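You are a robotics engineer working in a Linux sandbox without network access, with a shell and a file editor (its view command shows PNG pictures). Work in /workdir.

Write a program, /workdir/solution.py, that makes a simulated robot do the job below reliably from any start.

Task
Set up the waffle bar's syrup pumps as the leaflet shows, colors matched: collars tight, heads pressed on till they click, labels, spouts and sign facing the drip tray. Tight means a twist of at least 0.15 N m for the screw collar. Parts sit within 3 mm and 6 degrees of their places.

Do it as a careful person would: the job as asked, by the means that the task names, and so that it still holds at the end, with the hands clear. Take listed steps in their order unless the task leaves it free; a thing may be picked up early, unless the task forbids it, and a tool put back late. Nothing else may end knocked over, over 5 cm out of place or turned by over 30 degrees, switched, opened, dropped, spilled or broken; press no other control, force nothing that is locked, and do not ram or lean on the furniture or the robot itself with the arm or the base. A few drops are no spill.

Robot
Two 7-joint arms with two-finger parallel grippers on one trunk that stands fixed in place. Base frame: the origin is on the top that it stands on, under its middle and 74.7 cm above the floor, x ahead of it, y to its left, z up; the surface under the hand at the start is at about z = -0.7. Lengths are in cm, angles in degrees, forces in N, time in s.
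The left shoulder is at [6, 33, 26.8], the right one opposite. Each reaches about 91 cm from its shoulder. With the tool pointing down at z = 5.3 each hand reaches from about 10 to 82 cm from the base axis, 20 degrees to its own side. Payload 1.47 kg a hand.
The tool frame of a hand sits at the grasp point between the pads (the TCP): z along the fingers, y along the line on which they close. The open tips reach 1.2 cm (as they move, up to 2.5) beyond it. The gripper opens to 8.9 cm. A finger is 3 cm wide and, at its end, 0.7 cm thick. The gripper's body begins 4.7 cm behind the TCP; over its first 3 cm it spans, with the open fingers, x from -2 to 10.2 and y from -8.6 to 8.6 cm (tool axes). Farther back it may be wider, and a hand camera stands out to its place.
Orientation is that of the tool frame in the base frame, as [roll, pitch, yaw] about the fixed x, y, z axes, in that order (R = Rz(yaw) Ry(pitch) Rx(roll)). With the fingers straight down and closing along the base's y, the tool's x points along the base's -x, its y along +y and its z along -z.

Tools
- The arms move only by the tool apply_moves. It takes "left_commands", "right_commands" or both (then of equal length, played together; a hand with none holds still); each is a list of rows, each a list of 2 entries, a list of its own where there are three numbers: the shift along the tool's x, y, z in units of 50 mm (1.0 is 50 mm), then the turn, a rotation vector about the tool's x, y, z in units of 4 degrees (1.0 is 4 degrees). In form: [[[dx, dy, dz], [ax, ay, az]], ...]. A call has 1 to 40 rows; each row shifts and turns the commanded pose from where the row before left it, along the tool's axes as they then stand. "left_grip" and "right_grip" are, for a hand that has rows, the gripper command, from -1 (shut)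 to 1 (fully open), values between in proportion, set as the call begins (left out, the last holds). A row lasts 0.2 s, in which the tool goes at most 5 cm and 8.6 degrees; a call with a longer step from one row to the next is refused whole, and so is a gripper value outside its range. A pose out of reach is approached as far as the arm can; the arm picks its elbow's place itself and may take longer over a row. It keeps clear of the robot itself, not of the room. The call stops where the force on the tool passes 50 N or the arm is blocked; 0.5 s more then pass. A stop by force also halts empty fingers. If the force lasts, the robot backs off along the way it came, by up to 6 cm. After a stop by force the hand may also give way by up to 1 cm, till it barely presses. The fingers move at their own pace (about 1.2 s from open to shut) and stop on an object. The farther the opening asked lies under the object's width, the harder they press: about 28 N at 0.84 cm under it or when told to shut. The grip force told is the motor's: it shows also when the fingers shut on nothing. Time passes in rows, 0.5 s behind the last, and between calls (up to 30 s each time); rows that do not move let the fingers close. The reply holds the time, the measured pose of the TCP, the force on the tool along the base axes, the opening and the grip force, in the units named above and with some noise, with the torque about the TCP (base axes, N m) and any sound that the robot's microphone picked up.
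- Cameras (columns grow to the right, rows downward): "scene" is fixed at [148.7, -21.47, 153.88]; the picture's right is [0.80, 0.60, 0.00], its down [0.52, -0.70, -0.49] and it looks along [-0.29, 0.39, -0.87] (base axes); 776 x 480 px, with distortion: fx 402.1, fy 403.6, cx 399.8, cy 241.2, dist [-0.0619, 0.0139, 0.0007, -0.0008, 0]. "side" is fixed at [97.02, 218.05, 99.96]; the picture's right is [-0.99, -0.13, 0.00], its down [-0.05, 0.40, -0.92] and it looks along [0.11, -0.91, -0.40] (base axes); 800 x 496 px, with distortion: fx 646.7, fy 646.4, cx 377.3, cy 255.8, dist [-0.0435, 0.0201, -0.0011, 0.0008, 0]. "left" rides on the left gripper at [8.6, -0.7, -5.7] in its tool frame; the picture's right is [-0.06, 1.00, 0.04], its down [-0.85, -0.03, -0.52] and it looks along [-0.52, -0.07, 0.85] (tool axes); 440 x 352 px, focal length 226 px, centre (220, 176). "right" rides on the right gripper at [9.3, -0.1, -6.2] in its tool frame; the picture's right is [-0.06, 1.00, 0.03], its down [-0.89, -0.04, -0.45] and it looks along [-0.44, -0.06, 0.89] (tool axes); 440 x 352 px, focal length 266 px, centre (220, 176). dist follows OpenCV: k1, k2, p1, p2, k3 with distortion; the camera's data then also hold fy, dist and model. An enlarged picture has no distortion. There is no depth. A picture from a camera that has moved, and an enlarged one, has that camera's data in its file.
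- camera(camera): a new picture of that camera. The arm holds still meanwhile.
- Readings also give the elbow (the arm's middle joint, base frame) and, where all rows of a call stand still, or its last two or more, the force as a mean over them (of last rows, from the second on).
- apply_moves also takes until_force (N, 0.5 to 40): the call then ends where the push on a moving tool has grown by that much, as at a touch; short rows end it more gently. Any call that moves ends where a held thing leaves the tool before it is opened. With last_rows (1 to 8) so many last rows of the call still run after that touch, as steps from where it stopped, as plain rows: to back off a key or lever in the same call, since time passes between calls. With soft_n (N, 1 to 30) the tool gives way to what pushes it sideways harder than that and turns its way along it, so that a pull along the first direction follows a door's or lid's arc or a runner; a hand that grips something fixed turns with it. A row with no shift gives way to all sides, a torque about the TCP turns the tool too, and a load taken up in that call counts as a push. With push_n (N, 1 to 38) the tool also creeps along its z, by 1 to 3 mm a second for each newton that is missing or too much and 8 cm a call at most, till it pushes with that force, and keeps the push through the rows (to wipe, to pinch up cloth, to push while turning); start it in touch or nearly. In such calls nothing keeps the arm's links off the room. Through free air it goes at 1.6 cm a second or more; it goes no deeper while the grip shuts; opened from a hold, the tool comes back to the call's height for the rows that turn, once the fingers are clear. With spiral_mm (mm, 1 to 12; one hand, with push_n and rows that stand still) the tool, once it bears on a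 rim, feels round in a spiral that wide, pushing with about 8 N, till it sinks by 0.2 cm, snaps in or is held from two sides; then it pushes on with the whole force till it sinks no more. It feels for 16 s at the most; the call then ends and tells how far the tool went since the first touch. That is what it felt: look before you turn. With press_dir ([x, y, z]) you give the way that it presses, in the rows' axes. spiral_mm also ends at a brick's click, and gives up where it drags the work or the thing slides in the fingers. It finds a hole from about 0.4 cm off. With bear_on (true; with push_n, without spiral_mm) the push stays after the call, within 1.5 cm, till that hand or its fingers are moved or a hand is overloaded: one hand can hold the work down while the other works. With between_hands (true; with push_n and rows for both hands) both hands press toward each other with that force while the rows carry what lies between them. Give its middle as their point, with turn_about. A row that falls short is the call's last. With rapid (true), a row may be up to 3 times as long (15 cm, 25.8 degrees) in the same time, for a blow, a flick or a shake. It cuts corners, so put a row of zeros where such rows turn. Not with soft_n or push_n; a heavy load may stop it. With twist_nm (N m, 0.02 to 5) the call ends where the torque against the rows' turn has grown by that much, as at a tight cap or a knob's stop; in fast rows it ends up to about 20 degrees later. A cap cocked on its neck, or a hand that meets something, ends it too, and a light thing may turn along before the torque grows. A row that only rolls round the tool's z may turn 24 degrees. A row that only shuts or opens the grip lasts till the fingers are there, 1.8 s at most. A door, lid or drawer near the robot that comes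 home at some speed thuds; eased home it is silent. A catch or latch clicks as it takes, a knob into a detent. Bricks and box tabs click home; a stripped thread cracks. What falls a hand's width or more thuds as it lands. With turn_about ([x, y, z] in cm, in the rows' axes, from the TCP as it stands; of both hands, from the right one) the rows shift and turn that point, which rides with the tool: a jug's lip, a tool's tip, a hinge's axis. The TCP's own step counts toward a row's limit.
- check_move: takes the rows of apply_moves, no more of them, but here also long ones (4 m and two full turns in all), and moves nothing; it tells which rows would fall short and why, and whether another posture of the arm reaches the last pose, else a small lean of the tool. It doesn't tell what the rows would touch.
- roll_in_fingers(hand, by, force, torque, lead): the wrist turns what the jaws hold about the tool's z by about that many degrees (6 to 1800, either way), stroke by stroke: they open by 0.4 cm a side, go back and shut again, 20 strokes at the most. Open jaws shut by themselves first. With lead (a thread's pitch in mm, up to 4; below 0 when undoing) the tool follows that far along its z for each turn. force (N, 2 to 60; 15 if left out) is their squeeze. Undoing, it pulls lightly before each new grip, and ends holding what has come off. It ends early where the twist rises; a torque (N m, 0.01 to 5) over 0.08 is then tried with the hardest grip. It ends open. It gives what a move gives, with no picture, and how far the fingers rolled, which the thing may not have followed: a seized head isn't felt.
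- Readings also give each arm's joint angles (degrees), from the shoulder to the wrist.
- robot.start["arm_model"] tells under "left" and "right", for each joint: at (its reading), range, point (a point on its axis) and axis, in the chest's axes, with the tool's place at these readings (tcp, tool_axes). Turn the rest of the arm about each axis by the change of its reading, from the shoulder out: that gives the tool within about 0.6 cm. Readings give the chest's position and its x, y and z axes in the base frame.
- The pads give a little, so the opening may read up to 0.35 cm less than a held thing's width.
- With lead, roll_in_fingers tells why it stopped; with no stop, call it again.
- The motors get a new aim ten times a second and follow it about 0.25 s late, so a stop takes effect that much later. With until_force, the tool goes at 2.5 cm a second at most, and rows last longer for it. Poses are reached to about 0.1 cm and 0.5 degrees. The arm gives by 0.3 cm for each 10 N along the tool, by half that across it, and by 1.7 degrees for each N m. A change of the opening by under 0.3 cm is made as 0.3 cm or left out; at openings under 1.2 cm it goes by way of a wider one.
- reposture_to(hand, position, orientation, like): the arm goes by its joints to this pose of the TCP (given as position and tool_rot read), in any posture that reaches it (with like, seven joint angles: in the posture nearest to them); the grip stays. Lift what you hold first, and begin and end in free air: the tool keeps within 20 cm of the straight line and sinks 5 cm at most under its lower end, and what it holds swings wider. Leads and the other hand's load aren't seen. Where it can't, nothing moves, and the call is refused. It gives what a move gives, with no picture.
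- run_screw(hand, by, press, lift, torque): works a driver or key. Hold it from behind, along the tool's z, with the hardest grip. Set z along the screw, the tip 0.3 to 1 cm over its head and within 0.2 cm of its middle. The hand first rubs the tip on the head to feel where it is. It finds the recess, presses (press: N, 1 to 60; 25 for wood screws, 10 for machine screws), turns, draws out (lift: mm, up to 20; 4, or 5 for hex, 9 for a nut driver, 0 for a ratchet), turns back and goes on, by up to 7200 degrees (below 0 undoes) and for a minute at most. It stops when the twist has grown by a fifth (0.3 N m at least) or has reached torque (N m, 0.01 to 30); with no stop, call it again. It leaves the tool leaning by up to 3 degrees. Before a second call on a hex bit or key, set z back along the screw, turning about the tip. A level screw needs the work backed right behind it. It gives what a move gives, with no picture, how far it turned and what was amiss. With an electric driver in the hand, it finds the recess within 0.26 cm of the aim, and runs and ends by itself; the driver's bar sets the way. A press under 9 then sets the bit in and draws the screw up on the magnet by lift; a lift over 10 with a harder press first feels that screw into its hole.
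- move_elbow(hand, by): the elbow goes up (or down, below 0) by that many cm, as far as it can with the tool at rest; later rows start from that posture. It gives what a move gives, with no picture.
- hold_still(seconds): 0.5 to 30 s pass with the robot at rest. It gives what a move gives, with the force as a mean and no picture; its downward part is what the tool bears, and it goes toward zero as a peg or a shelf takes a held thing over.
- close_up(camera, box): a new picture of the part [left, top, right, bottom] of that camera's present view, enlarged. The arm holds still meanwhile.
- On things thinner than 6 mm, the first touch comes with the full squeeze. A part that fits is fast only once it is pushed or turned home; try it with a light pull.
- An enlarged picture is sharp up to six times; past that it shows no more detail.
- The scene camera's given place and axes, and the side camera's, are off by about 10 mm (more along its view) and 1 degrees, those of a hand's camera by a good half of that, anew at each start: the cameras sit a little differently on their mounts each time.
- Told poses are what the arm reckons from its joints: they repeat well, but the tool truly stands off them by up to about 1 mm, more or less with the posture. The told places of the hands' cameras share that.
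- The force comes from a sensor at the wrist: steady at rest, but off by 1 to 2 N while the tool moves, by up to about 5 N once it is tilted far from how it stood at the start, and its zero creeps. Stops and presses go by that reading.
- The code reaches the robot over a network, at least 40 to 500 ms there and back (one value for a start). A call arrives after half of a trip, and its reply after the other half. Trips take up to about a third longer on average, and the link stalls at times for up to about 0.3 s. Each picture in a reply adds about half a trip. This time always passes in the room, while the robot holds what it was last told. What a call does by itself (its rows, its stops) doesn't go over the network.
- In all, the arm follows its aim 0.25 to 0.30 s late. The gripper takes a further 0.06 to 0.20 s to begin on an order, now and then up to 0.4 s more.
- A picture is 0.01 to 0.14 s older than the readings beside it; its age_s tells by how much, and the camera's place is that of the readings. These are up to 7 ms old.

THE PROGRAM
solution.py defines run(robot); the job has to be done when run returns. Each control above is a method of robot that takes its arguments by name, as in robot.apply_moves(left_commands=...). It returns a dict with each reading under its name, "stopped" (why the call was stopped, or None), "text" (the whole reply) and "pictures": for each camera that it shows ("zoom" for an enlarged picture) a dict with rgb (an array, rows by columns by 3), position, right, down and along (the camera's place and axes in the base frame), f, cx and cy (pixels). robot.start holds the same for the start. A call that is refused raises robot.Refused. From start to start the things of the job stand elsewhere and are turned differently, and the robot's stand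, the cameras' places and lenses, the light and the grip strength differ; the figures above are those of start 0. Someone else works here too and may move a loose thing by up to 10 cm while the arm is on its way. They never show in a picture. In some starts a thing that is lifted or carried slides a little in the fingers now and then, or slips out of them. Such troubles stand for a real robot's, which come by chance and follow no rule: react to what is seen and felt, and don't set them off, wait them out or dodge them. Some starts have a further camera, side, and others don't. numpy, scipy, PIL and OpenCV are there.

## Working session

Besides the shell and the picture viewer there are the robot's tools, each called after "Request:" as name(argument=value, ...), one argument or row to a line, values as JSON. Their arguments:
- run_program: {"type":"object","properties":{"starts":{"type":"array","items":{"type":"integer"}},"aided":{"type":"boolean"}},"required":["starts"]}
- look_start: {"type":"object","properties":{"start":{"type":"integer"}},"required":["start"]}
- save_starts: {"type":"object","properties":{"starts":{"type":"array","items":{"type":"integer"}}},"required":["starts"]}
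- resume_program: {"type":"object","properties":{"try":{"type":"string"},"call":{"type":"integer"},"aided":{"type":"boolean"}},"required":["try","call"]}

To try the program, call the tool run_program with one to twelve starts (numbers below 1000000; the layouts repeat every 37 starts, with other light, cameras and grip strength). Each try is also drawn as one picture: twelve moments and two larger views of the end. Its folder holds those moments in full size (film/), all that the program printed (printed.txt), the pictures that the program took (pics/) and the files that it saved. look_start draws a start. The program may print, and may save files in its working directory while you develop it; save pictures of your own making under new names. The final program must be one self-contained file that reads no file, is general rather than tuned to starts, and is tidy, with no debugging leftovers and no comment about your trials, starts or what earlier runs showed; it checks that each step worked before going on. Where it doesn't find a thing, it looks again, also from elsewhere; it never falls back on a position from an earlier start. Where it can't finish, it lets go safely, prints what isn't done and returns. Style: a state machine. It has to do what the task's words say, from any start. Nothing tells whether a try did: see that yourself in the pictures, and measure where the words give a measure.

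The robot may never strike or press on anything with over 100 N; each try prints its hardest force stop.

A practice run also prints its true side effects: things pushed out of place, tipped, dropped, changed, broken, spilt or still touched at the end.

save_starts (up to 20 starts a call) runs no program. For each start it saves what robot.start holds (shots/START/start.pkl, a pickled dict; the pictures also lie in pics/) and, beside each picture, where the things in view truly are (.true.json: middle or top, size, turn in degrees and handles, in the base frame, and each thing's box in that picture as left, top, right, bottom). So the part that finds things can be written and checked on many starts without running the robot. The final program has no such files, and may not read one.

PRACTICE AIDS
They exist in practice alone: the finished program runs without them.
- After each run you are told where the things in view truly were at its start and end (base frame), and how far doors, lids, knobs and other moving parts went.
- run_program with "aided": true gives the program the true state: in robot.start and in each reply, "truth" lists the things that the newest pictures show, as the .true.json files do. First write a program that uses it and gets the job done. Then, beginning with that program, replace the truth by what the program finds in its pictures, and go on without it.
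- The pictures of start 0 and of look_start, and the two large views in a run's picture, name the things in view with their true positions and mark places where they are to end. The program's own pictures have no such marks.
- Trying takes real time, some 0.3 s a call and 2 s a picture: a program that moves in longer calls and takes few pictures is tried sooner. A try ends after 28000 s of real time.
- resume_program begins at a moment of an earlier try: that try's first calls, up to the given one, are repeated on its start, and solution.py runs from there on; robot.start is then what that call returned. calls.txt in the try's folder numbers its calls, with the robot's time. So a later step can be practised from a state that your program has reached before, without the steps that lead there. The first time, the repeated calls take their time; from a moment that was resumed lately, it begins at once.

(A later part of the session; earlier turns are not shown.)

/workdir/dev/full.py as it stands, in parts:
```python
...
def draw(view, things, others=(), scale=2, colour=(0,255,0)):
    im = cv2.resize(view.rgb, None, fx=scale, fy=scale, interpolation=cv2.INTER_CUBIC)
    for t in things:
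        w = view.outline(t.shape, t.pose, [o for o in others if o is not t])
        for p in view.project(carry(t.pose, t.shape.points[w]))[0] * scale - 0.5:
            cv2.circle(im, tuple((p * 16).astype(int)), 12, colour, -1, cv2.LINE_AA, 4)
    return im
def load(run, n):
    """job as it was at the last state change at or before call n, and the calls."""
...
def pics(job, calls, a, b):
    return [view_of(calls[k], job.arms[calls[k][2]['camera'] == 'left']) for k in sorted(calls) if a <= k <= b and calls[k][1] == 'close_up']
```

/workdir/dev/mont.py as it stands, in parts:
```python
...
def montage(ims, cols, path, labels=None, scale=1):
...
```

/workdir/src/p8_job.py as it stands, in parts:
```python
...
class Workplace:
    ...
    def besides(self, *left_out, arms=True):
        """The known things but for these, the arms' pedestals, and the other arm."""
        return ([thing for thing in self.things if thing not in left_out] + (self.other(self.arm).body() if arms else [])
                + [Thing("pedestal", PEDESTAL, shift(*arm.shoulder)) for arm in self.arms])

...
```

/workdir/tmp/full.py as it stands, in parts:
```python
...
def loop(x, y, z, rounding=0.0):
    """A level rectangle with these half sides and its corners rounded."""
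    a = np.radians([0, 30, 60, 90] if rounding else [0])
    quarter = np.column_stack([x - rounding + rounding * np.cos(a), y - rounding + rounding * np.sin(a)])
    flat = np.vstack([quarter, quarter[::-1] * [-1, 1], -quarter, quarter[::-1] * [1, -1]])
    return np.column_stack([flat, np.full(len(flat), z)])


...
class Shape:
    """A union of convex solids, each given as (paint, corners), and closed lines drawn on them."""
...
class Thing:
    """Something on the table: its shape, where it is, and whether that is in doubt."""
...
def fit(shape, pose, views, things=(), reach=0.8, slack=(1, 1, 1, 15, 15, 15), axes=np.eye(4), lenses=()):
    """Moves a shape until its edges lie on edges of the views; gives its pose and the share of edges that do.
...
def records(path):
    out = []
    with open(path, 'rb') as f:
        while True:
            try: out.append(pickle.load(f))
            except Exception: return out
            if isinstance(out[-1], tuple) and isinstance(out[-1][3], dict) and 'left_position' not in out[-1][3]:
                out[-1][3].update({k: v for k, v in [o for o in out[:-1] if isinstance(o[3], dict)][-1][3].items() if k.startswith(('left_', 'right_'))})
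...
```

```bash
cd /workdir && export OMP_NUM_THREADS=1 && cat > dev/t_tray.py <<'E'
from dev.full import *
import glob
D=[]
for r in sorted(glob.glob('runs/022_*')):
    r=r.split('/')[1]; sts=[s for s in records('runs/'+r+'/states.pkl') if s['name']=='pick'][:2]
    for s in sts:
        job,calls,st=load(r,s['n']); V=job.views+pics(job,calls,s['n']+1,s['n']+5)[:1]
        part=job.place.part; D.append((V,part.pose,job.besides(part)))
def mk(h,a,b,r,h2,w,r2):
    return Shape([("vague", np.vstack([loop(a, b, z, r) for z in (0, min(h,h2)-.01)]))],[loop(a, b, h, r), loop(a-w, b-w, h2, r2)], grain=0.4)
def ev(p):
    S=mk(*p); return np.mean([fit(S,P,V,o,0.3,(1,1,.001,.01,.01,3))[1] for V,P,o in D])
p=[1.78,12,2.69,.4,1.78,.27,.2]; best=ev(p); print(ev([1.56,12,2.69,.4,1.56,.27,.2]),best)
for step in (.06,.03):
  for i in range(7):
    for sg in (1,-1):
        while True:
            q=list(p); q[i]+=sg*step; v=ev(q) if q[i]>0.02 else 0
            if v>best+.001: p,best=q,v
            else: break
  print(np.round(p,2),best,flush=True)
S=mk(*p); V,P,o=D[4]; P=fit(S,P,V,o,0.3,(1,1,.001,.01,.01,3))[0]
montage([draw(v,[Thing('t',S,P)]) for v in V],2,'tmp/m.png',None,.75)
E
python -m dev.t_tray
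```

```text
   0    fit ev 4 share 0.62 [ 0.01  0.   -0.  ] 0.0
   0    fit ev 4 share 0.65 [-0. -0. -0.] 0.0
   0    fit ev 4 share 0.62 [ 0. -0. -0.] 0.0
   0    fit ev 4 share 0.61 [ 0. -0. -0.] 0.0
   0    fit ev 4 share 0.58 [-0.02  0.   -0.  ] 0.1
   0    fit ev 4 share 0.60 [-0.02  0.03 -0.  ] 0.1
   0    fit ev 4 share 0.60 [-0. -0. -0.] 0.0
   0    fit ev 4 share 0.60 [-0. -0. -0.] 0.0
   0    fit ev 4 share 0.51 [-0.06  0.02 -0.  ] 0.2
   0    fit ev 4 share 0.59 [ 0.01 -0.   -0.  ] 0.0
   0    fit ev 4 share 0.51 [-0.01  0.   -0.  ] 0.0
   0    fit ev 4 share 0.54 [ 0.02 -0.03 -0.  ] 0.1
   0    fit ev 4 share 0.64 [-0.   -0.01 -0.  ] 0.0
   0    fit ev 4 share 0.62 [-0.   -0.03 -0.  ] 0.0
   0    fit ev 4 share 0.58 [ 0.01 -0.02  0.  ] 0.1
   0    fit ev 4 share 0.61 [-0.    0.01  0.  ] 0.0
   0    fit ev 4 share 0.54 [ 0.12 -0.02  0.  ] 0.0
   0    fit ev 4 share 0.53 [ 0.07 -0.06  0.  ] 0.1
   0    fit ev 4 share 0.45 [ 0.05 -0.1   0.  ] 0.0
   0    fit ev 4 share 0.48 [ 0.03 -0.05  0.  ] 0.3
   0    fit ev 4 share 0.52 [ 0.07 -0.01  0.  ] 0.1
   0    fit ev 4 share 0.53 [ 0.07 -0.02  0.  ] 0.1
   0    fit ev 4 share 0.47 [-0.01  0.05  0.  ] 0.2
   0    fit ev 4 share 0.48 [-0.    0.11  0.  ] 0.1
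   0    fit ev 4 share 0.52 [ 0.07 -0.02  0.  ] 0.3
   0    fit ev 4 share 0.45 [ 0.16 -0.17  0.  ] 0.0
   0    fit ev 4 share 0.46 [ 0.1  -0.05  0.  ] 0.1
   0    fit ev 4 share 0.50 [0.02 0.02 0.  ] 0.1
   0    fit ev 4 share 0.45 [ 0.04 -0.01  0.  ] 0.3
   0    fit ev 4 share 0.44 [ 0.06 -0.04  0.  ] 0.3
   0    fit ev 4 share 0.40 [0.03 0.11 0.  ] 0.4
   0    fit ev 4 share 0.47 [-0.1   0.06  0.  ] 0.1
0.47928116762737677 0.5926703365987382
   0    fit ev 4 share 0.55 [ 0.01 -0.   -0.  ] 0.0
   0    fit ev 4 share 0.61 [-0.01 -0.   -0.  ] 0.1
   0    fit ev 4 share 0.59 [-0.  0. -0.] 0.0
   0    fit ev 4 share 0.58 [ 0.  0. -0.] 0.0
   0    fit ev 4 share 0.55 [-0.02  0.01 -0.  ] 0.1
   0    fit ev 4 share 0.58 [-0.02  0.04 -0.  ] 0.1
   0    fit ev 4 share 0.56 [ 0. -0. -0.] 0.0
   0    fit ev 4 share 0.56 [-0.   -0.01 -0.  ] 0.0
   0    fit ev 4 share 0.50 [-0.09  0.03  0.  ] 0.0
   0    fit ev 4 share 0.56 [ 0.01 -0.01 -0.  ] 0.0
   0    fit ev 4 share 0.47 [-0.01  0.01 -0.  ] 0.0
   0    fit ev 4 share 0.51 [ 0.02 -0.03 -0.  ] 0.2
   0    fit ev 4 share 0.62 [-0.   -0.02 -0.  ] 0.0
   0    fit ev 4 share 0.61 [-0.   -0.02 -0.  ] 0.0
   0    fit ev 4 share 0.58 [-0.   -0.01  0.  ] 0.1
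   0    fit ev 4 share 0.61 [-0.  0.  0.] 0.0
   0    fit ev 4 share 0.62 [ 0.02 -0.   -0.  ] 0.0
   0    fit ev 4 share 0.65 [ 0.   -0.01 -0.  ] 0.0
   0    fit ev 4 share 0.64 [ 0.01 -0.03 -0.  ] 0.0
   0    fit ev 4 share 0.63 [ 0.   -0.02 -0.  ] 0.0
   0    fit ev 4 share 0.58 [-0. -0. -0.] 0.0
   0    fit ev 4 share 0.60 [-0.01  0.01 -0.  ] 0.0
   0    fit ev 4 share 0.63 [-0.    0.01 -0.  ] 0.0
   0    fit ev 4 share 0.63 [0.   0.01 0.  ] 0.0
   0    fit ev 4 share 0.53 [-0.05  0.01 -0.  ] 0.2
   0    fit ev 4 share 0.60 [ 0.01 -0.    0.  ] 0.0
   0    fit ev 4 share 0.52 [-0.01 -0.   -0.  ] 0.0
   0    fit ev 4 share 0.55 [ 0.01 -0.02 -0.  ] 0.1
   0    fit ev 4 share 0.63 [ 0.   -0.01  0.  ] 0.0
   0    fit ev 4 share 0.61 [ 0.   -0.02  0.  ] 0.0
   0    fit ev 4 share 0.56 [ 0.   -0.02  0.  ] 0.0
   0    fit ev 4 share 0.57 [-0.01  0.01  0.  ] 0.0
   0    fit ev 4 share 0.59 [ 0.02 -0.01 -0.  ] 0.0
   0    fit ev 4 share 0.63 [ 0.01 -0.01 -0.  ] 0.0
   0    fit ev 4 share 0.61 [ 0.01 -0.06  0.  ] 0.1
   0    fit ev 4 share 0.61 [ 0.01 -0.05 -0.  ] 0.1
   0    fit ev 4 share 0.58 [ 0.01 -0.02 -0.  ] 0.0
   0    fit ev 4 share 0.60 [ 0.   -0.01 -0.  ] 0.0
   0    fit ev 4 share 0.63 [-0.    0.02  0.  ] 0.1
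   0    fit ev 4 share 0.63 [0.   0.03 0.  ] 0.0
   0    fit ev 4 share 0.52 [-0.05  0.    0.  ] 0.1
   0    fit ev 4 share 0.57 [ 0.02 -0.    0.  ] 0.1
   0    fit ev 4 share 0.48 [ 0.   -0.01 -0.  ] 0.0
   0    fit ev 4 share 0.56 [ 0.01  0.02 -0.  ] 0.0
   0    fit ev 4 share 0.60 [-0.   -0.01  0.  ] 0.0
   0    fit ev 4 share 0.59 [ 0.   -0.01  0.  ] 0.0
   0    fit ev 4 share 0.55 [-0.01 -0.01  0.  ] 0.1
   0    fit ev 4 share 0.55 [-0.02  0.03  0.  ] 0.0
   0    fit ev 4 share 0.60 [ 0.01  0.06 -0.  ] 0.0
   0    fit ev 4 share 0.63 [ 0.   -0.02 -0.  ] 0.0
   0    fit ev 4 share 0.63 [-0.01 -0.15 -0.  ] 0.0
   0    fit ev 4 share 0.61 [-0.   -0.09 -0.  ] 0.0
   0    fit ev 4 share 0.56 [-0.01  0.03 -0.  ] 0.0
   0    fit ev 4 share 0.59 [-0.01 -0.   -0.  ] 0.0
   0    fit ev 4 share 0.62 [-0.   -0.02 -0.  ] 0.0
   0    fit ev 4 share 0.61 [-0.   -0.02 -0.  ] 0.0
   0    fit ev 4 share 0.53 [-0.05  0.03 -0.  ] 0.2
   0    fit ev 4 share 0.58 [0.01 0.01 0.  ] 0.0
   0    fit ev 4 share 0.50 [-0.    0.03 -0.  ] 0.0
   0    fit ev 4 share 0.54 [ 0.01 -0.03 -0.  ] 0.1
   0    fit ev 4 share 0.62 [ 0. -0. -0.] 0.0
   0    fit ev 4 share 0.62 [ 0. -0.  0.] 0.0
   0    fit ev 4 share 0.54 [ 0.   -0.04  0.  ] 0.0
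   0    fit ev 4 share 0.56 [-0.    0.05  0.  ] 0.1
   0    fit ev 4 share 0.61 [ 0.01  0.03 -0.  ] 0.0
   0    fit ev 4 share 0.62 [ 0.01 -0.05 -0.  ] 0.0
   0    fit ev 4 share 0.63 [ 0.   -0.08 -0.  ] 0.1
   0    fit ev 4 share 0.62 [ 0.   -0.06 -0.  ] 0.1
   0    fit ev 4 share 0.58 [-0.   -0.05 -0.  ] 0.0
   0    fit ev 4 share 0.61 [-0.   -0.05 -0.  ] 0.0
   0    fit ev 4 share 0.62 [0.01 0.08 0.  ] 0.0
   0    fit ev 4 share 0.62 [0.   0.05 0.  ] 0.0
   0    fit ev 4 share 0.51 [-0.05 -0.03 -0.  ] 0.2
   0    fit ev 4 share 0.58 [ 0.01 -0.01  0.  ] 0.0
   0    fit ev 4 share 0.49 [-0.    0.01 -0.  ] 0.0
   0    fit ev 4 share 0.55 [ 0.02  0.08 -0.  ] 0.0
   0    fit ev 4 share 0.62 [-0.   -0.07  0.  ] 0.0
   0    fit ev 4 share 0.62 [ 0.   -0.06  0.  ] 0.0
   0    fit ev 4 share 0.55 [0.01 0.04 0.  ] 0.0
   0    fit ev 4 share 0.56 [-0.01  0.02  0.  ] 0.0
   0    fit ev 4 share 0.51 [ 0.04 -0.   -0.  ] 0.0
   0    fit ev 4 share 0.53 [ 0.02 -0.01 -0.  ] 0.2
   0    fit ev 4 share 0.50 [ 0.02 -0.03 -0.  ] 0.3
   0    fit ev 4 share 0.50 [ 0.02 -0.02 -0.  ] 0.2
   0    fit ev 4 share 0.49 [ 0.   -0.01 -0.  ] 0.3
   0    fit ev 4 share 0.49 [ 0.02 -0.   -0.  ] 0.2
   0    fit ev 4 share 0.55 [ 0.01  0.01 -0.  ] 0.1
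   0    fit ev 4 share 0.54 [ 0.01  0.01 -0.  ] 0.1
   0    fit ev 4 share 0.50 [-0.03  0.01 -0.  ] 0.0
   0    fit ev 4 share 0.50 [ 0.01 -0.   -0.  ] 0.1
   0    fit ev 4 share 0.37 [ 0.03 -0.01 -0.  ] 0.2
   0    fit ev 4 share 0.47 [-0.01 -0.02 -0.  ] 0.3
   0    fit ev 4 share 0.46 [-0.01 -0.01 -0.  ] 0.1
   0    fit ev 4 share 0.44 [ 0.   -0.04 -0.  ] 0.2
   0    fit ev 4 share 0.53 [ 0.04 -0.03 -0.  ] 0.1
   0    fit ev 4 share 0.50 [0.02 0.   0.  ] 0.2
   0    fit ev 4 share 0.59 [-0.03 -0.01 -0.  ] 0.1
   0    fit ev 4 share 0.56 [-0.02 -0.01  0.  ] 0.1
   0    fit ev 4 share 0.55 [-0.03 -0.03 -0.  ] 0.1
   0    fit ev 4 share 0.54 [-0.03 -0.02 -0.  ] 0.1
   0    fit ev 4 share 0.52 [-0.01 -0.01 -0.  ] 0.2
   0    fit ev 4 share 0.54 [-0.01  0.   -0.  ] 0.2
   0    fit ev 4 share 0.51 [ 0.06  0.01 -0.  ] 0.5
   0    fit ev 4 share 0.52 [ 0.03  0.01 -0.  ] 0.5
   0    fit ev 4 share 0.49 [-0.12  0.01  0.  ] 0.2
   0    fit ev 4 share 0.56 [ 0.05 -0.01  0.  ] 0.4
   0    fit ev 4 share 0.48 [-0.01 -0.   -0.  ] 0.0
   0    fit ev 4 share 0.48 [-0.01 -0.01 -0.  ] 0.0
   0    fit ev 4 share 0.56 [ 0.   -0.01 -0.  ] 0.1
   0    fit ev 4 share 0.55 [-0.   -0.01 -0.  ] 0.2
   0    fit ev 4 share 0.57 [-0.04 -0.01  0.  ] 0.2
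   0    fit ev 4 share 0.55 [-0.01  0.01  0.  ] 0.0
   0    fit ev 4 share 0.62 [ 0.02 -0.01 -0.  ] 0.0
   0    fit ev 4 share 0.66 [ 0.   -0.01 -0.  ] 0.0
   0    fit ev 4 share 0.64 [ 0.   -0.03 -0.  ] 0.1
   0    fit ev 4 share 0.63 [ 0.   -0.03 -0.  ] 0.0
   0    fit ev 4 share 0.58 [-0.01 -0.01 -0.  ] 0.0
   0    fit ev 4 share 0.61 [-0.01  0.02 -0.  ] 0.0
   0    fit ev 4 share 0.63 [ 0.    0.02 -0.  ] 0.0
   0    fit ev 4 share 0.63 [-0.    0.01 -0.  ] 0.0
   0    fit ev 4 share 0.53 [-0.05  0.02 -0.  ] 0.2
   0    fit ev 4 share 0.60 [ 0.01 -0.    0.  ] 0.0
   0    fit ev 4 share 0.51 [-0.01 -0.   -0.  ] 0.0
   0    fit ev 4 share 0.55 [ 0.01 -0.01 -0.  ] 0.0
   0    fit ev 4 share 0.63 [-0.   -0.01  0.  ] 0.0
   0    fit ev 4 share 0.62 [ 0.   -0.04  0.  ] 0.0
   0    fit ev 4 share 0.56 [ 0.   -0.02  0.  ] 0.0
   0    fit ev 4 share 0.57 [-0.01  0.01  0.  ] 0.0
   0    fit ev 4 share 0.62 [ 0.02 -0.   -0.  ] 0.0
   0    fit ev 4 share 0.65 [ 0. -0. -0.] 0.0
   0    fit ev 4 share 0.63 [ 0.01 -0.03 -0.  ] 0.1
   0    fit ev 4 share 0.63 [ 0.   -0.02 -0.  ] 0.1
   0    fit ev 4 share 0.59 [-0.   -0.01 -0.  ] 0.0
   0    fit ev 4 share 0.60 [-0.    0.01 -0.  ] 0.0
   0    fit ev 4 share 0.63 [-0.    0.01 -0.  ] 0.0
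   0    fit ev 4 share 0.62 [0.   0.01 0.  ] 0.0
   0    fit ev 4 share 0.53 [-0.05  0.01 -0.  ] 0.2
   0    fit ev 4 share 0.59 [ 0.01 -0.    0.  ] 0.0
   0    fit ev 4 share 0.52 [-0.01 -0.   -0.  ] 0.0
   0    fit ev 4 share 0.55 [ 0.01 -0.02 -0.  ] 0.1
   0    fit ev 4 share 0.64 [ 0.   -0.01 -0.  ] 0.0
   0    fit ev 4 share 0.62 [ 0.   -0.05  0.  ] 0.0
   0    fit ev 4 share 0.56 [ 0.   -0.02  0.  ] 0.0
   0    fit ev 4 share 0.57 [-0.01  0.01  0.  ] 0.0
   0    fit ev 4 share 0.62 [ 0.02 -0.   -0.  ] 0.0
   0    fit ev 4 share 0.65 [ 0.   -0.01 -0.  ] 0.0
   0    fit ev 4 share 0.64 [ 0.01 -0.03 -0.  ] 0.0
   0    fit ev 4 share 0.63 [ 0.   -0.02 -0.  ] 0.0
   0    fit ev 4 share 0.58 [-0. -0. -0.] 0.0
   0    fit ev 4 share 0.60 [-0.01  0.01 -0.  ] 0.0
   0    fit ev 4 share 0.63 [-0.    0.01 -0.  ] 0.0
   0    fit ev 4 share 0.63 [0.   0.01 0.  ] 0.0
   0    fit ev 4 share 0.53 [-0.05  0.01 -0.  ] 0.2
   0    fit ev 4 share 0.60 [ 0.01 -0.    0.  ] 0.0
   0    fit ev 4 share 0.52 [-0.01 -0.   -0.  ] 0.0
   0    fit ev 4 share 0.55 [ 0.01 -0.02 -0.  ] 0.1
   0    fit ev 4 share 0.63 [ 0.   -0.01  0.  ] 0.0
   0    fit ev 4 share 0.61 [ 0.   -0.02  0.  ] 0.0
   0    fit ev 4 share 0.56 [ 0.   -0.02  0.  ] 0.0
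   0    fit ev 4 share 0.57 [-0.01  0.01  0.  ] 0.0
   0    fit ev 4 share 0.56 [ 0.01  0.   -0.  ] 0.0
   0    fit ev 4 share 0.61 [-0.   -0.01 -0.  ] 0.0
   0    fit ev 4 share 0.60 [ 0.01 -0.02 -0.  ] 0.1
   0    fit ev 4 share 0.59 [ 0.01 -0.02 -0.  ] 0.1
   0    fit ev 4 share 0.54 [-0.    0.01 -0.  ] 0.1
   0    fit ev 4 share 0.56 [-0.01  0.02 -0.  ] 0.1
   0    fit ev 4 share 0.62 [-0.    0.01 -0.  ] 0.0
   0    fit ev 4 share 0.62 [-0.    0.01 -0.  ] 0.0
   0    fit ev 4 share 0.51 [-0.08  0.02 -0.  ] 0.1
   0    fit ev 4 share 0.59 [ 0.01  0.01 -0.  ] 0.1
   0    fit ev 4 share 0.46 [-0.01 -0.   -0.  ] 0.0
   0    fit ev 4 share 0.53 [ 0.   -0.02 -0.  ] 0.1
   0    fit ev 4 share 0.59 [-0.   -0.01 -0.  ] 0.0
   0    fit ev 4 share 0.59 [-0.   -0.04 -0.  ] 0.0
   0    fit ev 4 share 0.59 [-0.01 -0.03  0.  ] 0.0
   0    fit ev 4 share 0.57 [-0.01  0.   -0.  ] 0.0
   0    fit ev 4 share 0.64 [ 0.02 -0.01  0.  ] 0.0
   0    fit ev 4 share 0.66 [ 0.01 -0.01  0.  ] 0.0
   0    fit ev 4 share 0.62 [ 0.01 -0.03  0.  ] 0.1
   0    fit ev 4 share 0.63 [ 0.01 -0.02  0.  ] 0.0
   0    fit ev 4 share 0.59 [ 0.01 -0.01 -0.  ] 0.0
   0    fit ev 4 share 0.61 [ 0.01 -0.01 -0.  ] 0.0
   0    fit ev 4 share 0.61 [0.   0.01 0.  ] 0.0
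   0    fit ev 4 share 0.61 [0.   0.01 0.  ] 0.0
   0    fit ev 4 share 0.55 [-0.02  0.02 -0.  ] 0.1
   0    fit ev 4 share 0.56 [ 0.02 -0.01  0.  ] 0.0
   0    fit ev 4 share 0.53 [ 0. -0.  0.] 0.0
   0    fit ev 4 share 0.58 [ 0.01 -0.01 -0.  ] 0.0
   0    fit ev 4 share 0.61 [ 0.   -0.01  0.  ] 0.0
   0    fit ev 4 share 0.60 [ 0.01 -0.02  0.  ] 0.0
   0    fit ev 4 share 0.55 [ 0.04 -0.02  0.  ] 0.2
   0    fit ev 4 share 0.52 [-0.01  0.01  0.  ] 0.1
   0    fit ev 4 share 0.58 [-0.01  0.01 -0.  ] 0.0
   0    fit ev 4 share 0.56 [ 0. -0.  0.] 0.0
   0    fit ev 4 share 0.56 [ 0.01 -0.01  0.  ] 0.1
   0    fit ev 4 share 0.55 [ 0.   -0.01 -0.  ] 0.0
   0    fit ev 4 share 0.53 [ 0. -0. -0.] 0.0
   0    fit ev 4 share 0.55 [ 0.   -0.01 -0.  ] 0.0
   0    fit ev 4 share 0.54 [0.01 0.03 0.  ] 0.1
   0    fit ev 4 share 0.54 [0.   0.03 0.  ] 0.1
   0    fit ev 4 share 0.50 [-0.02  0.05 -0.  ] 0.2
   0    fit ev 4 share 0.57 [0.03 0.03 0.  ] 0.2
   0    fit ev 4 share 0.50 [-0.01 -0.    0.  ] 0.0
   0    fit ev 4 share 0.50 [ 0.01 -0.   -0.  ] 0.0
   0    fit ev 4 share 0.58 [-0.01  0.    0.  ] 0.0
   0    fit ev 4 share 0.58 [-0.01 -0.06  0.  ] 0.0
   0    fit ev 4 share 0.50 [-0.04 -0.    0.  ] 0.3
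   0    fit ev 4 share 0.53 [-0.04  0.01  0.  ] 0.2
   0    fit ev 4 share 0.56 [ 0.02  0.01 -0.  ] 0.0
   0    fit ev 4 share 0.59 [ 0.   -0.02 -0.  ] 0.0
   0    fit ev 4 share 0.58 [ 0.02 -0.02 -0.  ] 0.2
   0    fit ev 4 share 0.57 [ 0.02 -0.01 -0.  ] 0.1
   0    fit ev 4 share 0.57 [ 0.01 -0.   -0.  ] 0.1
   0    fit ev 4 share 0.58 [ 0.   -0.02 -0.  ] 0.1
   0    fit ev 4 share 0.62 [ 0.   -0.01 -0.  ] 0.1
   0    fit ev 4 share 0.62 [ 0.01 -0.   -0.  ] 0.1
   0    fit ev 4 share 0.57 [-0.06  0.03 -0.  ] 0.1
   0    fit ev 4 share 0.57 [ 0.01 -0.01 -0.  ] 0.1
   0    fit ev 4 share 0.44 [-0. -0. -0.] 0.0
   0    fit ev 4 share 0.53 [ 0.01 -0.01 -0.  ] 0.1
   0    fit ev 4 share 0.55 [-0.  0. -0.] 0.1
   0    fit ev 4 share 0.54 [ 0.01  0.01 -0.  ] 0.1
   0    fit ev 4 share 0.58 [ 0.   -0.04  0.  ] 0.0
   0    fit ev 4 share 0.55 [-0.01 -0.01  0.  ] 0.0
   0    fit ev 4 share 0.62 [ 0.02 -0.   -0.  ] 0.0
   0    fit ev 4 share 0.65 [ 0.   -0.01 -0.  ] 0.0
   0    fit ev 4 share 0.63 [ 0.   -0.03 -0.  ] 0.1
   0    fit ev 4 share 0.62 [ 0.   -0.03 -0.  ] 0.0
   0    fit ev 4 share 0.59 [-0.   -0.01 -0.  ] 0.0
   0    fit ev 4 share 0.60 [-0.    0.01 -0.  ] 0.0
   0    fit ev 4 share 0.63 [ 0.    0.01 -0.  ] 0.0
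   0    fit ev 4 share 0.63 [ 0.    0.01 -0.  ] 0.0
   0    fit ev 4 share 0.53 [-0.05  0.01 -0.  ] 0.2
   0    fit ev 4 share 0.59 [ 0.01 -0.    0.  ] 0.0
   0    fit ev 4 share 0.51 [-0.01 -0.   -0.  ] 0.0
   0    fit ev 4 share 0.55 [ 0.01 -0.01 -0.  ] 0.0
   0    fit ev 4 share 0.63 [ 0.   -0.01  0.  ] 0.0
   0    fit ev 4 share 0.62 [ 0.   -0.03  0.  ] 0.0
   0    fit ev 4 share 0.56 [ 0.01 -0.02  0.  ] 0.0
   0    fit ev 4 share 0.57 [-0.01  0.    0.  ] 0.0
   0    fit ev 4 share 0.62 [ 0.02 -0.01 -0.  ] 0.0
   0    fit ev 4 share 0.65 [ 0.   -0.01 -0.  ] 0.0
   0    fit ev 4 share 0.63 [ 0.   -0.03 -0.  ] 0.1
   0    fit ev 4 share 0.62 [ 0.   -0.02 -0.  ] 0.0
   0    fit ev 4 share 0.58 [-0.01 -0.01 -0.  ] 0.0
   0    fit ev 4 share 0.61 [-0.    0.01 -0.  ] 0.0
   0    fit ev 4 share 0.63 [ 0.    0.01 -0.  ] 0.0
   0    fit ev 4 share 0.63 [ 0.    0.01 -0.  ] 0.0
   0    fit ev 4 share 0.53 [-0.05  0.01 -0.  ] 0.2
   0    fit ev 4 share 0.59 [ 0.01 -0.    0.  ] 0.0
   0    fit ev 4 share 0.51 [-0.01 -0.   -0.  ] 0.0
   0    fit ev 4 share 0.55 [ 0.01 -0.02 -0.  ] 0.1
   0    fit ev 4 share 0.63 [-0.   -0.01  0.  ] 0.0
   0    fit ev 4 share 0.62 [ 0.   -0.01  0.  ] 0.0
   0    fit ev 4 share 0.56 [ 0.   -0.02  0.  ] 0.0
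   0    fit ev 4 share 0.57 [-0.01  0.01  0.  ] 0.1
[ 1.72 12.    2.69  0.46  1.78  0.27  0.2 ] 0.5977970758551538
   0    fit ev 4 share 0.63 [ 0.01 -0.   -0.  ] 0.0
   0    fit ev 4 share 0.67 [ 0.   -0.01 -0.  ] 0.0
   0    fit ev 4 share 0.63 [ 0.   -0.01 -0.  ] 0.0
   0    fit ev 4 share 0.62 [ 0.   -0.01 -0.  ] 0.0
   0    fit ev 4 share 0.59 [-0.01 -0.   -0.  ] 0.0
   0    fit ev 4 share 0.61 [-0.01  0.02 -0.  ] 0.0
   0    fit ev 4 share 0.62 [ 0.    0.01 -0.  ] 0.0
   0    fit ev 4 share 0.62 [-0.  0. -0.] 0.0
   0    fit ev 4 share 0.52 [-0.06  0.02 -0.  ] 0.2
   0    fit ev 4 share 0.60 [ 0.01 -0.    0.  ] 0.0
   0    fit ev 4 share 0.52 [-0.01  0.   -0.  ] 0.0
   0    fit ev 4 share 0.54 [ 0.01 -0.02 -0.  ] 0.1
   0    fit ev 4 share 0.63 [-0.   -0.01 -0.  ] 0.0
   0    fit ev 4 share 0.64 [ 0.   -0.04 -0.  ] 0.0
   0    fit ev 4 share 0.58 [ 0.01 -0.02  0.  ] 0.1
   0    fit ev 4 share 0.60 [-0.01  0.    0.  ] 0.0
   0    fit ev 4 share 0.61 [ 0.01 -0.   -0.  ] 0.0
   0    fit ev 4 share 0.66 [-0. -0. -0.] 0.0
   0    fit ev 4 share 0.62 [ 0. -0. -0.] 0.0
   0    fit ev 4 share 0.61 [ 0. -0. -0.] 0.0
   0    fit ev 4 share 0.58 [-0.01 -0.   -0.  ] 0.1
   0    fit ev 4 share 0.60 [-0.02  0.01 -0.  ] 0.1
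   0    fit ev 4 share 0.61 [ 0.  0. -0.] 0.0
   0    fit ev 4 share 0.60 [-0.   -0.01 -0.  ] 0.0
   0    fit ev 4 share 0.52 [-0.06  0.02 -0.  ] 0.2
   0    fit ev 4 share 0.58 [ 0.01 -0.   -0.  ] 0.0
   0    fit ev 4 share 0.51 [-0.01  0.   -0.  ] 0.0
   0    fit ev 4 share 0.53 [ 0.02 -0.03 -0.  ] 0.1
   0    fit ev 4 share 0.63 [-0.   -0.02 -0.  ] 0.0
   0    fit ev 4 share 0.63 [-0.   -0.04 -0.  ] 0.0
   0    fit ev 4 share 0.59 [ 0.01 -0.02  0.  ] 0.1
   0    fit ev 4 share 0.61 [-0.  0.  0.] 0.0
   0    fit ev 4 share 0.62 [ 0.02 -0.01 -0.  ] 0.0
   0    fit ev 4 share 0.66 [ 0.   -0.01 -0.  ] 0.0
   0    fit ev 4 share 0.64 [ 0.   -0.03 -0.  ] 0.1
   0    fit ev 4 share 0.63 [ 0.   -0.03 -0.  ] 0.0
   0    fit ev 4 share 0.58 [-0.01 -0.01 -0.  ] 0.0
   0    fit ev 4 share 0.61 [-0.01  0.02 -0.  ] 0.0
   0    fit ev 4 share 0.63 [ 0.    0.02 -0.  ] 0.0
   0    fit ev 4 share 0.63 [-0.    0.01 -0.  ] 0.0
   0    fit ev 4 share 0.53 [-0.05  0.02 -0.  ] 0.2
   0    fit ev 4 share 0.60 [ 0.01 -0.    0.  ] 0.0
   0    fit ev 4 share 0.51 [-0.01 -0.   -0.  ] 0.0
   0    fit ev 4 share 0.55 [ 0.01 -0.01 -0.  ] 0.0
   0    fit ev 4 share 0.63 [-0.   -0.01  0.  ] 0.0
   0    fit ev 4 share 0.62 [ 0.   -0.04  0.  ] 0.0
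   0    fit ev 4 share 0.56 [ 0.   -0.02  0.  ] 0.0
   0    fit ev 4 share 0.57 [-0.01  0.01  0.  ] 0.0
   0    fit ev 4 share 0.61 [ 0.01 -0.01 -0.  ] 0.0
   0    fit ev 4 share 0.66 [ 0.   -0.01 -0.  ] 0.0
   0    fit ev 4 share 0.63 [ 0.   -0.02 -0.  ] 0.0
   0    fit ev 4 share 0.61 [ 0.   -0.02 -0.  ] 0.0
   0    fit ev 4 share 0.57 [-0.01  0.01 -0.  ] 0.0
   0    fit ev 4 share 0.61 [-0.01 -0.01 -0.  ] 0.0
   0    fit ev 4 share 0.62 [-0.   -0.01 -0.  ] 0.0
   0    fit ev 4 share 0.62 [-0.   -0.01 -0.  ] 0.0
   0    fit ev 4 share 0.52 [-0.06  0.02 -0.  ] 0.2
   0    fit ev 4 share 0.60 [0.01 0.   0.  ] 0.0
   0    fit ev 4 share 0.51 [-0.01  0.01 -0.  ] 0.0
   0    fit ev 4 share 0.55 [ 0.01 -0.03 -0.  ] 0.1
   0    fit ev 4 share 0.65 [ 0.  0. -0.] 0.0
   0    fit ev 4 share 0.63 [ 0. -0. -0.] 0.0
   0    fit ev 4 share 0.58 [ 0.01 -0.03  0.  ] 0.1
   0    fit ev 4 share 0.59 [-0.    0.03  0.  ] 0.0
   0    fit ev 4 share 0.62 [ 0.01 -0.   -0.  ] 0.0
   0    fit ev 4 share 0.64 [ 0. -0. -0.] 0.0
   0    fit ev 4 share 0.63 [ 0.   -0.02 -0.  ] 0.0
   0    fit ev 4 share 0.62 [ 0.   -0.01 -0.  ] 0.0
   0    fit ev 4 share 0.59 [-0.01 -0.02 -0.  ] 0.0
   0    fit ev 4 share 0.60 [-0.01 -0.04 -0.  ] 0.0
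   0    fit ev 4 share 0.61 [ 0.    0.04 -0.  ] 0.0
   0    fit ev 4 share 0.61 [ 0.    0.02 -0.  ] 0.0
   0    fit ev 4 share 0.51 [-0.06  0.01 -0.  ] 0.2
   0    fit ev 4 share 0.59 [0.01 0.   0.  ] 0.0
   0    fit ev 4 share 0.51 [-0.01  0.01 -0.  ] 0.0
   0    fit ev 4 share 0.54 [ 0.01 -0.01 -0.  ] 0.1
   0    fit ev 4 share 0.64 [-0.   -0.04  0.  ] 0.0
   0    fit ev 4 share 0.64 [ 0.   -0.04  0.  ] 0.0
   0    fit ev 4 share 0.57 [0.01 0.02 0.  ] 0.1
   0    fit ev 4 share 0.59 [-0.01 -0.01  0.  ] 0.0
   0    fit ev 4 share 0.60 [ 0.02  0.   -0.  ] 0.0
   0    fit ev 4 share 0.63 [ 0. -0. -0.] 0.0
   0    fit ev 4 share 0.59 [ 0.01 -0.02 -0.  ] 0.1
   0    fit ev 4 share 0.59 [ 0.01 -0.01 -0.  ] 0.1
   0    fit ev 4 share 0.56 [-0. -0. -0.] 0.1
   0    fit ev 4 share 0.58 [-0.    0.02 -0.  ] 0.0
   0    fit ev 4 share 0.61 [ 0.    0.01 -0.  ] 0.0
   0    fit ev 4 share 0.60 [ 0.01 -0.   -0.  ] 0.0
   0    fit ev 4 share 0.53 [-0.05  0.02 -0.  ] 0.1
   0    fit ev 4 share 0.57 [ 0.01  0.   -0.  ] 0.1
   0    fit ev 4 share 0.46 [-0.01  0.   -0.  ] 0.0
   0    fit ev 4 share 0.52 [ 0.01 -0.03 -0.  ] 0.1
   0    fit ev 4 share 0.56 [-0.   -0.02 -0.  ] 0.0
   0    fit ev 4 share 0.56 [ 0.   -0.02 -0.  ] 0.0
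   0    fit ev 4 share 0.56 [ 0.02 -0.02  0.  ] 0.1
   0    fit ev 4 share 0.58 [-0.    0.01  0.  ] 0.1
   0    fit ev 4 share 0.61 [-0.  0. -0.] 0.0
   0    fit ev 4 share 0.62 [-0. -0. -0.] 0.0
   0    fit ev 4 share 0.59 [ 0.01 -0.01 -0.  ] 0.0
   0    fit ev 4 share 0.58 [ 0. -0. -0.] 0.0
   0    fit ev 4 share 0.60 [-0.01 -0.   -0.  ] 0.1
   0    fit ev 4 share 0.59 [-0.01 -0.   -0.  ] 0.1
   0    fit ev 4 share 0.57 [-0.01  0.   -0.  ] 0.1
   0    fit ev 4 share 0.57 [-0.01  0.   -0.  ] 0.1
   0    fit ev 4 share 0.50 [-0.08  0.02  0.  ] 0.1
   0    fit ev 4 share 0.57 [ 0.03 -0.    0.  ] 0.1
   0    fit ev 4 share 0.52 [-0.01  0.01 -0.  ] 0.0
   0    fit ev 4 share 0.52 [ 0.01 -0.03 -0.  ] 0.0
   0    fit ev 4 share 0.63 [ 0.   -0.02 -0.  ] 0.0
   0    fit ev 4 share 0.61 [ 0.   -0.01 -0.  ] 0.0
   0    fit ev 4 share 0.55 [-0.03 -0.01  0.  ] 0.2
   0    fit ev 4 share 0.57 [-0.01  0.    0.  ] 0.0
   0    fit ev 4 share 0.63 [ 0.01  0.   -0.  ] 0.0
   0    fit ev 4 share 0.66 [ 0. -0. -0.] 0.0
   0    fit ev 4 share 0.63 [ 0.   -0.01 -0.  ] 0.0
   0    fit ev 4 share 0.62 [ 0.   -0.01 -0.  ] 0.0
   0    fit ev 4 share 0.59 [-0.01  0.   -0.  ] 0.0
   0    fit ev 4 share 0.60 [-0.01  0.01 -0.  ] 0.0
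   0    fit ev 4 share 0.62 [-0.    0.01 -0.  ] 0.0
   0    fit ev 4 share 0.62 [-0.  0. -0.] 0.0
   0    fit ev 4 share 0.53 [-0.06  0.01 -0.  ] 0.2
   0    fit ev 4 share 0.59 [ 0.01 -0.    0.  ] 0.0
   0    fit ev 4 share 0.52 [-0.01  0.01 -0.  ] 0.0
   0    fit ev 4 share 0.54 [ 0.01 -0.03 -0.  ] 0.1
   0    fit ev 4 share 0.64 [-0.   -0.01 -0.  ] 0.0
   0    fit ev 4 share 0.64 [ 0.   -0.04 -0.  ] 0.0
   0    fit ev 4 share 0.58 [ 0.01 -0.02  0.  ] 0.1
   0    fit ev 4 share 0.60 [-0.01 -0.    0.  ] 0.0
   0    fit ev 4 share 0.62 [ 0.01 -0.   -0.  ] 0.0
   0    fit ev 4 share 0.66 [ 0.   -0.01 -0.  ] 0.0
   0    fit ev 4 share 0.63 [ 0.   -0.01 -0.  ] 0.0
   0    fit ev 4 share 0.62 [ 0.   -0.01 -0.  ] 0.0
   0    fit ev 4 share 0.58 [-0.01  0.   -0.  ] 0.0
   0    fit ev 4 share 0.61 [-0.01  0.01 -0.  ] 0.0
   0    fit ev 4 share 0.62 [-0.    0.01 -0.  ] 0.0
   0    fit ev 4 share 0.62 [-0.  0. -0.] 0.0
   0    fit ev 4 share 0.52 [-0.06  0.02 -0.  ] 0.2
   0    fit ev 4 share 0.60 [ 0.01 -0.    0.  ] 0.0
   0    fit ev 4 share 0.52 [-0.01  0.   -0.  ] 0.0
   0    fit ev 4 share 0.54 [ 0.01 -0.02 -0.  ] 0.1
   0    fit ev 4 share 0.63 [ 0.   -0.02 -0.  ] 0.0
   0    fit ev 4 share 0.64 [ 0.   -0.02 -0.  ] 0.0
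   0    fit ev 4 share 0.57 [ 0.01 -0.02  0.  ] 0.1
   0    fit ev 4 share 0.59 [-0.01  0.    0.  ] 0.0
   0    fit ev 4 share 0.60 [ 0.01  0.   -0.  ] 0.0
   0    fit ev 4 share 0.65 [-0.   -0.01 -0.  ] 0.0
   0    fit ev 4 share 0.62 [ 0.   -0.01 -0.  ] 0.1
   0    fit ev 4 share 0.60 [ 0.   -0.01 -0.  ] 0.1
   0    fit ev 4 share 0.57 [-0.01  0.   -0.  ] 0.0
   0    fit ev 4 share 0.59 [-0.01  0.02 -0.  ] 0.0
   0    fit ev 4 share 0.62 [-0.    0.01 -0.  ] 0.0
   0    fit ev 4 share 0.62 [-0.  0. -0.] 0.0
   0    fit ev 4 share 0.52 [-0.07  0.02 -0.  ] 0.2
   0    fit ev 4 share 0.60 [ 0.01  0.   -0.  ] 0.0
   0    fit ev 4 share 0.50 [-0.01  0.   -0.  ] 0.0
   0    fit ev 4 share 0.53 [ 0.01 -0.03 -0.  ] 0.1
   0    fit ev 4 share 0.62 [-0.   -0.02 -0.  ] 0.0
   0    fit ev 4 share 0.63 [ 0.   -0.04 -0.  ] 0.0
   0    fit ev 4 share 0.59 [-0.   -0.03  0.  ] 0.0
   0    fit ev 4 share 0.60 [-0. -0.  0.] 0.0
   0    fit ev 4 share 0.64 [ 0.02 -0.   -0.  ] 0.0
   0    fit ev 4 share 0.67 [ 0. -0. -0.] 0.0
   0    fit ev 4 share 0.63 [ 0.   -0.01  0.  ] 0.0
   0    fit ev 4 share 0.63 [ 0.   -0.01 -0.  ] 0.0
   0    fit ev 4 share 0.60 [-0.   -0.01 -0.  ] 0.0
   0    fit ev 4 share 0.62 [-0.   -0.01 -0.  ] 0.0
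   0    fit ev 4 share 0.61 [ 0.    0.01 -0.  ] 0.0
   0    fit ev 4 share 0.61 [-0.  0. -0.] 0.0
   0    fit ev 4 share 0.53 [-0.04  0.02 -0.  ] 0.2
   0    fit ev 4 share 0.58 [ 0.01 -0.01  0.  ] 0.0
   0    fit ev 4 share 0.53 [-0.  0. -0.] 0.0
   0    fit ev 4 share 0.55 [ 0.01 -0.02 -0.  ] 0.1
   0    fit ev 4 share 0.63 [ 0.   -0.01  0.  ] 0.0
   0    fit ev 4 share 0.64 [ 0.   -0.03  0.  ] 0.0
   0    fit ev 4 share 0.57 [ 0.02 -0.02  0.  ] 0.1
   0    fit ev 4 share 0.57 [-0.01  0.01  0.  ] 0.1
   0    fit ev 4 share 0.61 [ 0.  0. -0.] 0.0
   0    fit ev 4 share 0.64 [ 0. -0. -0.] 0.0
   0    fit ev 4 share 0.59 [ 0.01 -0.01 -0.  ] 0.0
   0    fit ev 4 share 0.59 [ 0.01  0.   -0.  ] 0.0
   0    fit ev 4 share 0.58 [-0.01 -0.01 -0.  ] 0.0
   0    fit ev 4 share 0.60 [-0.01 -0.   -0.  ] 0.0
   0    fit ev 4 share 0.58 [ 0.    0.02 -0.  ] 0.1
   0    fit ev 4 share 0.58 [-0.    0.01 -0.  ] 0.1
   0    fit ev 4 share 0.49 [-0.04  0.03 -0.  ] 0.2
   0    fit ev 4 share 0.58 [0.02 0.01 0.  ] 0.1
   0    fit ev 4 share 0.53 [-0.01  0.   -0.  ] 0.0
   0    fit ev 4 share 0.51 [ 0.01 -0.01 -0.  ] 0.0
   0    fit ev 4 share 0.62 [-0.   -0.02  0.  ] 0.0
   0    fit ev 4 share 0.63 [-0.   -0.06  0.  ] 0.0
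   0    fit ev 4 share 0.53 [ 0.01 -0.01  0.  ] 0.1
   0    fit ev 4 share 0.56 [-0.01 -0.    0.  ] 0.1
   0    fit ev 4 share 0.61 [ 0.02 -0.   -0.  ] 0.0
   0    fit ev 4 share 0.65 [ 0.   -0.01 -0.  ] 0.0
   0    fit ev 4 share 0.63 [ 0.01 -0.01 -0.  ] 0.1
   0    fit ev 4 share 0.62 [ 0.01 -0.01 -0.  ] 0.0
   0    fit ev 4 share 0.59 [-0.  0. -0.] 0.1
   0    fit ev 4 share 0.61 [-0.   -0.01 -0.  ] 0.1
   0    fit ev 4 share 0.64 [ 0. -0. -0.] 0.0
   0    fit ev 4 share 0.63 [ 0.   -0.01 -0.  ] 0.0
   0    fit ev 4 share 0.56 [-0.06  0.02 -0.  ] 0.2
   0    fit ev 4 share 0.59 [ 0.01 -0.01 -0.  ] 0.0
   0    fit ev 4 share 0.49 [-0.01  0.01 -0.  ] 0.0
   0    fit ev 4 share 0.55 [ 0.02 -0.02 -0.  ] 0.1
   0    fit ev 4 share 0.61 [ 0.   -0.01 -0.  ] 0.0
   0    fit ev 4 share 0.62 [ 0.  0. -0.] 0.0
   0    fit ev 4 share 0.60 [ 0.01 -0.04  0.  ] 0.1
   0    fit ev 4 share 0.60 [-0.   -0.01  0.  ] 0.0
   0    fit ev 4 share 0.63 [ 0.01  0.   -0.  ] 0.0
   0    fit ev 4 share 0.67 [ 0. -0. -0.] 0.0
   0    fit ev 4 share 0.63 [ 0.   -0.01 -0.  ] 0.0
   0    fit ev 4 share 0.62 [ 0.   -0.01 -0.  ] 0.0
   0    fit ev 4 share 0.59 [-0.01 -0.   -0.  ] 0.0
   0    fit ev 4 share 0.60 [-0.01  0.01 -0.  ] 0.0
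   0    fit ev 4 share 0.62 [-0.    0.01 -0.  ] 0.0
   0    fit ev 4 share 0.62 [-0.  0. -0.] 0.0
   0    fit ev 4 share 0.53 [-0.06  0.02 -0.  ] 0.2
   0    fit ev 4 share 0.59 [ 0.01 -0.    0.  ] 0.0
   0    fit ev 4 share 0.52 [-0.01  0.   -0.  ] 0.0
   0    fit ev 4 share 0.54 [ 0.01 -0.02 -0.  ] 0.1
   0    fit ev 4 share 0.64 [-0.   -0.01 -0.  ] 0.0
   0    fit ev 4 share 0.64 [ 0.   -0.04 -0.  ] 0.0
   0    fit ev 4 share 0.58 [ 0.01 -0.02  0.  ] 0.1
   0    fit ev 4 share 0.60 [-0.01  0.    0.  ] 0.0
   0    fit ev 4 share 0.62 [ 0.01 -0.01 -0.  ] 0.0
   0    fit ev 4 share 0.66 [ 0.   -0.01 -0.  ] 0.0
   0    fit ev 4 share 0.63 [ 0.   -0.01 -0.  ] 0.0
   0    fit ev 4 share 0.62 [ 0.   -0.01 -0.  ] 0.0
   0    fit ev 4 share 0.58 [-0.01 -0.   -0.  ] 0.0
   0    fit ev 4 share 0.60 [-0.01  0.   -0.  ] 0.0
   0    fit ev 4 share 0.62 [ 0.    0.01 -0.  ] 0.0
   0    fit ev 4 share 0.62 [-0. -0. -0.] 0.0
   0    fit ev 4 share 0.52 [-0.06  0.02 -0.  ] 0.2
   0    fit ev 4 share 0.59 [ 0.01 -0.    0.  ] 0.0
   0    fit ev 4 share 0.52 [-0.01  0.   -0.  ] 0.0
   0    fit ev 4 share 0.54 [ 0.01 -0.02 -0.  ] 0.1
   0    fit ev 4 share 0.63 [-0.   -0.01 -0.  ] 0.0
   0    fit ev 4 share 0.63 [ 0.   -0.02 -0.  ] 0.0
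   0    fit ev 4 share 0.58 [ 0.01 -0.02  0.  ] 0.1
   0    fit ev 4 share 0.59 [-0.  0.  0.] 0.0
[ 1.75 12.    2.69  0.46  1.78  0.27  0.2 ] 0.600573751665989
   0    fit <module> 4 share 0.59 [-0.01 -0.   -0.  ] 0.0
```

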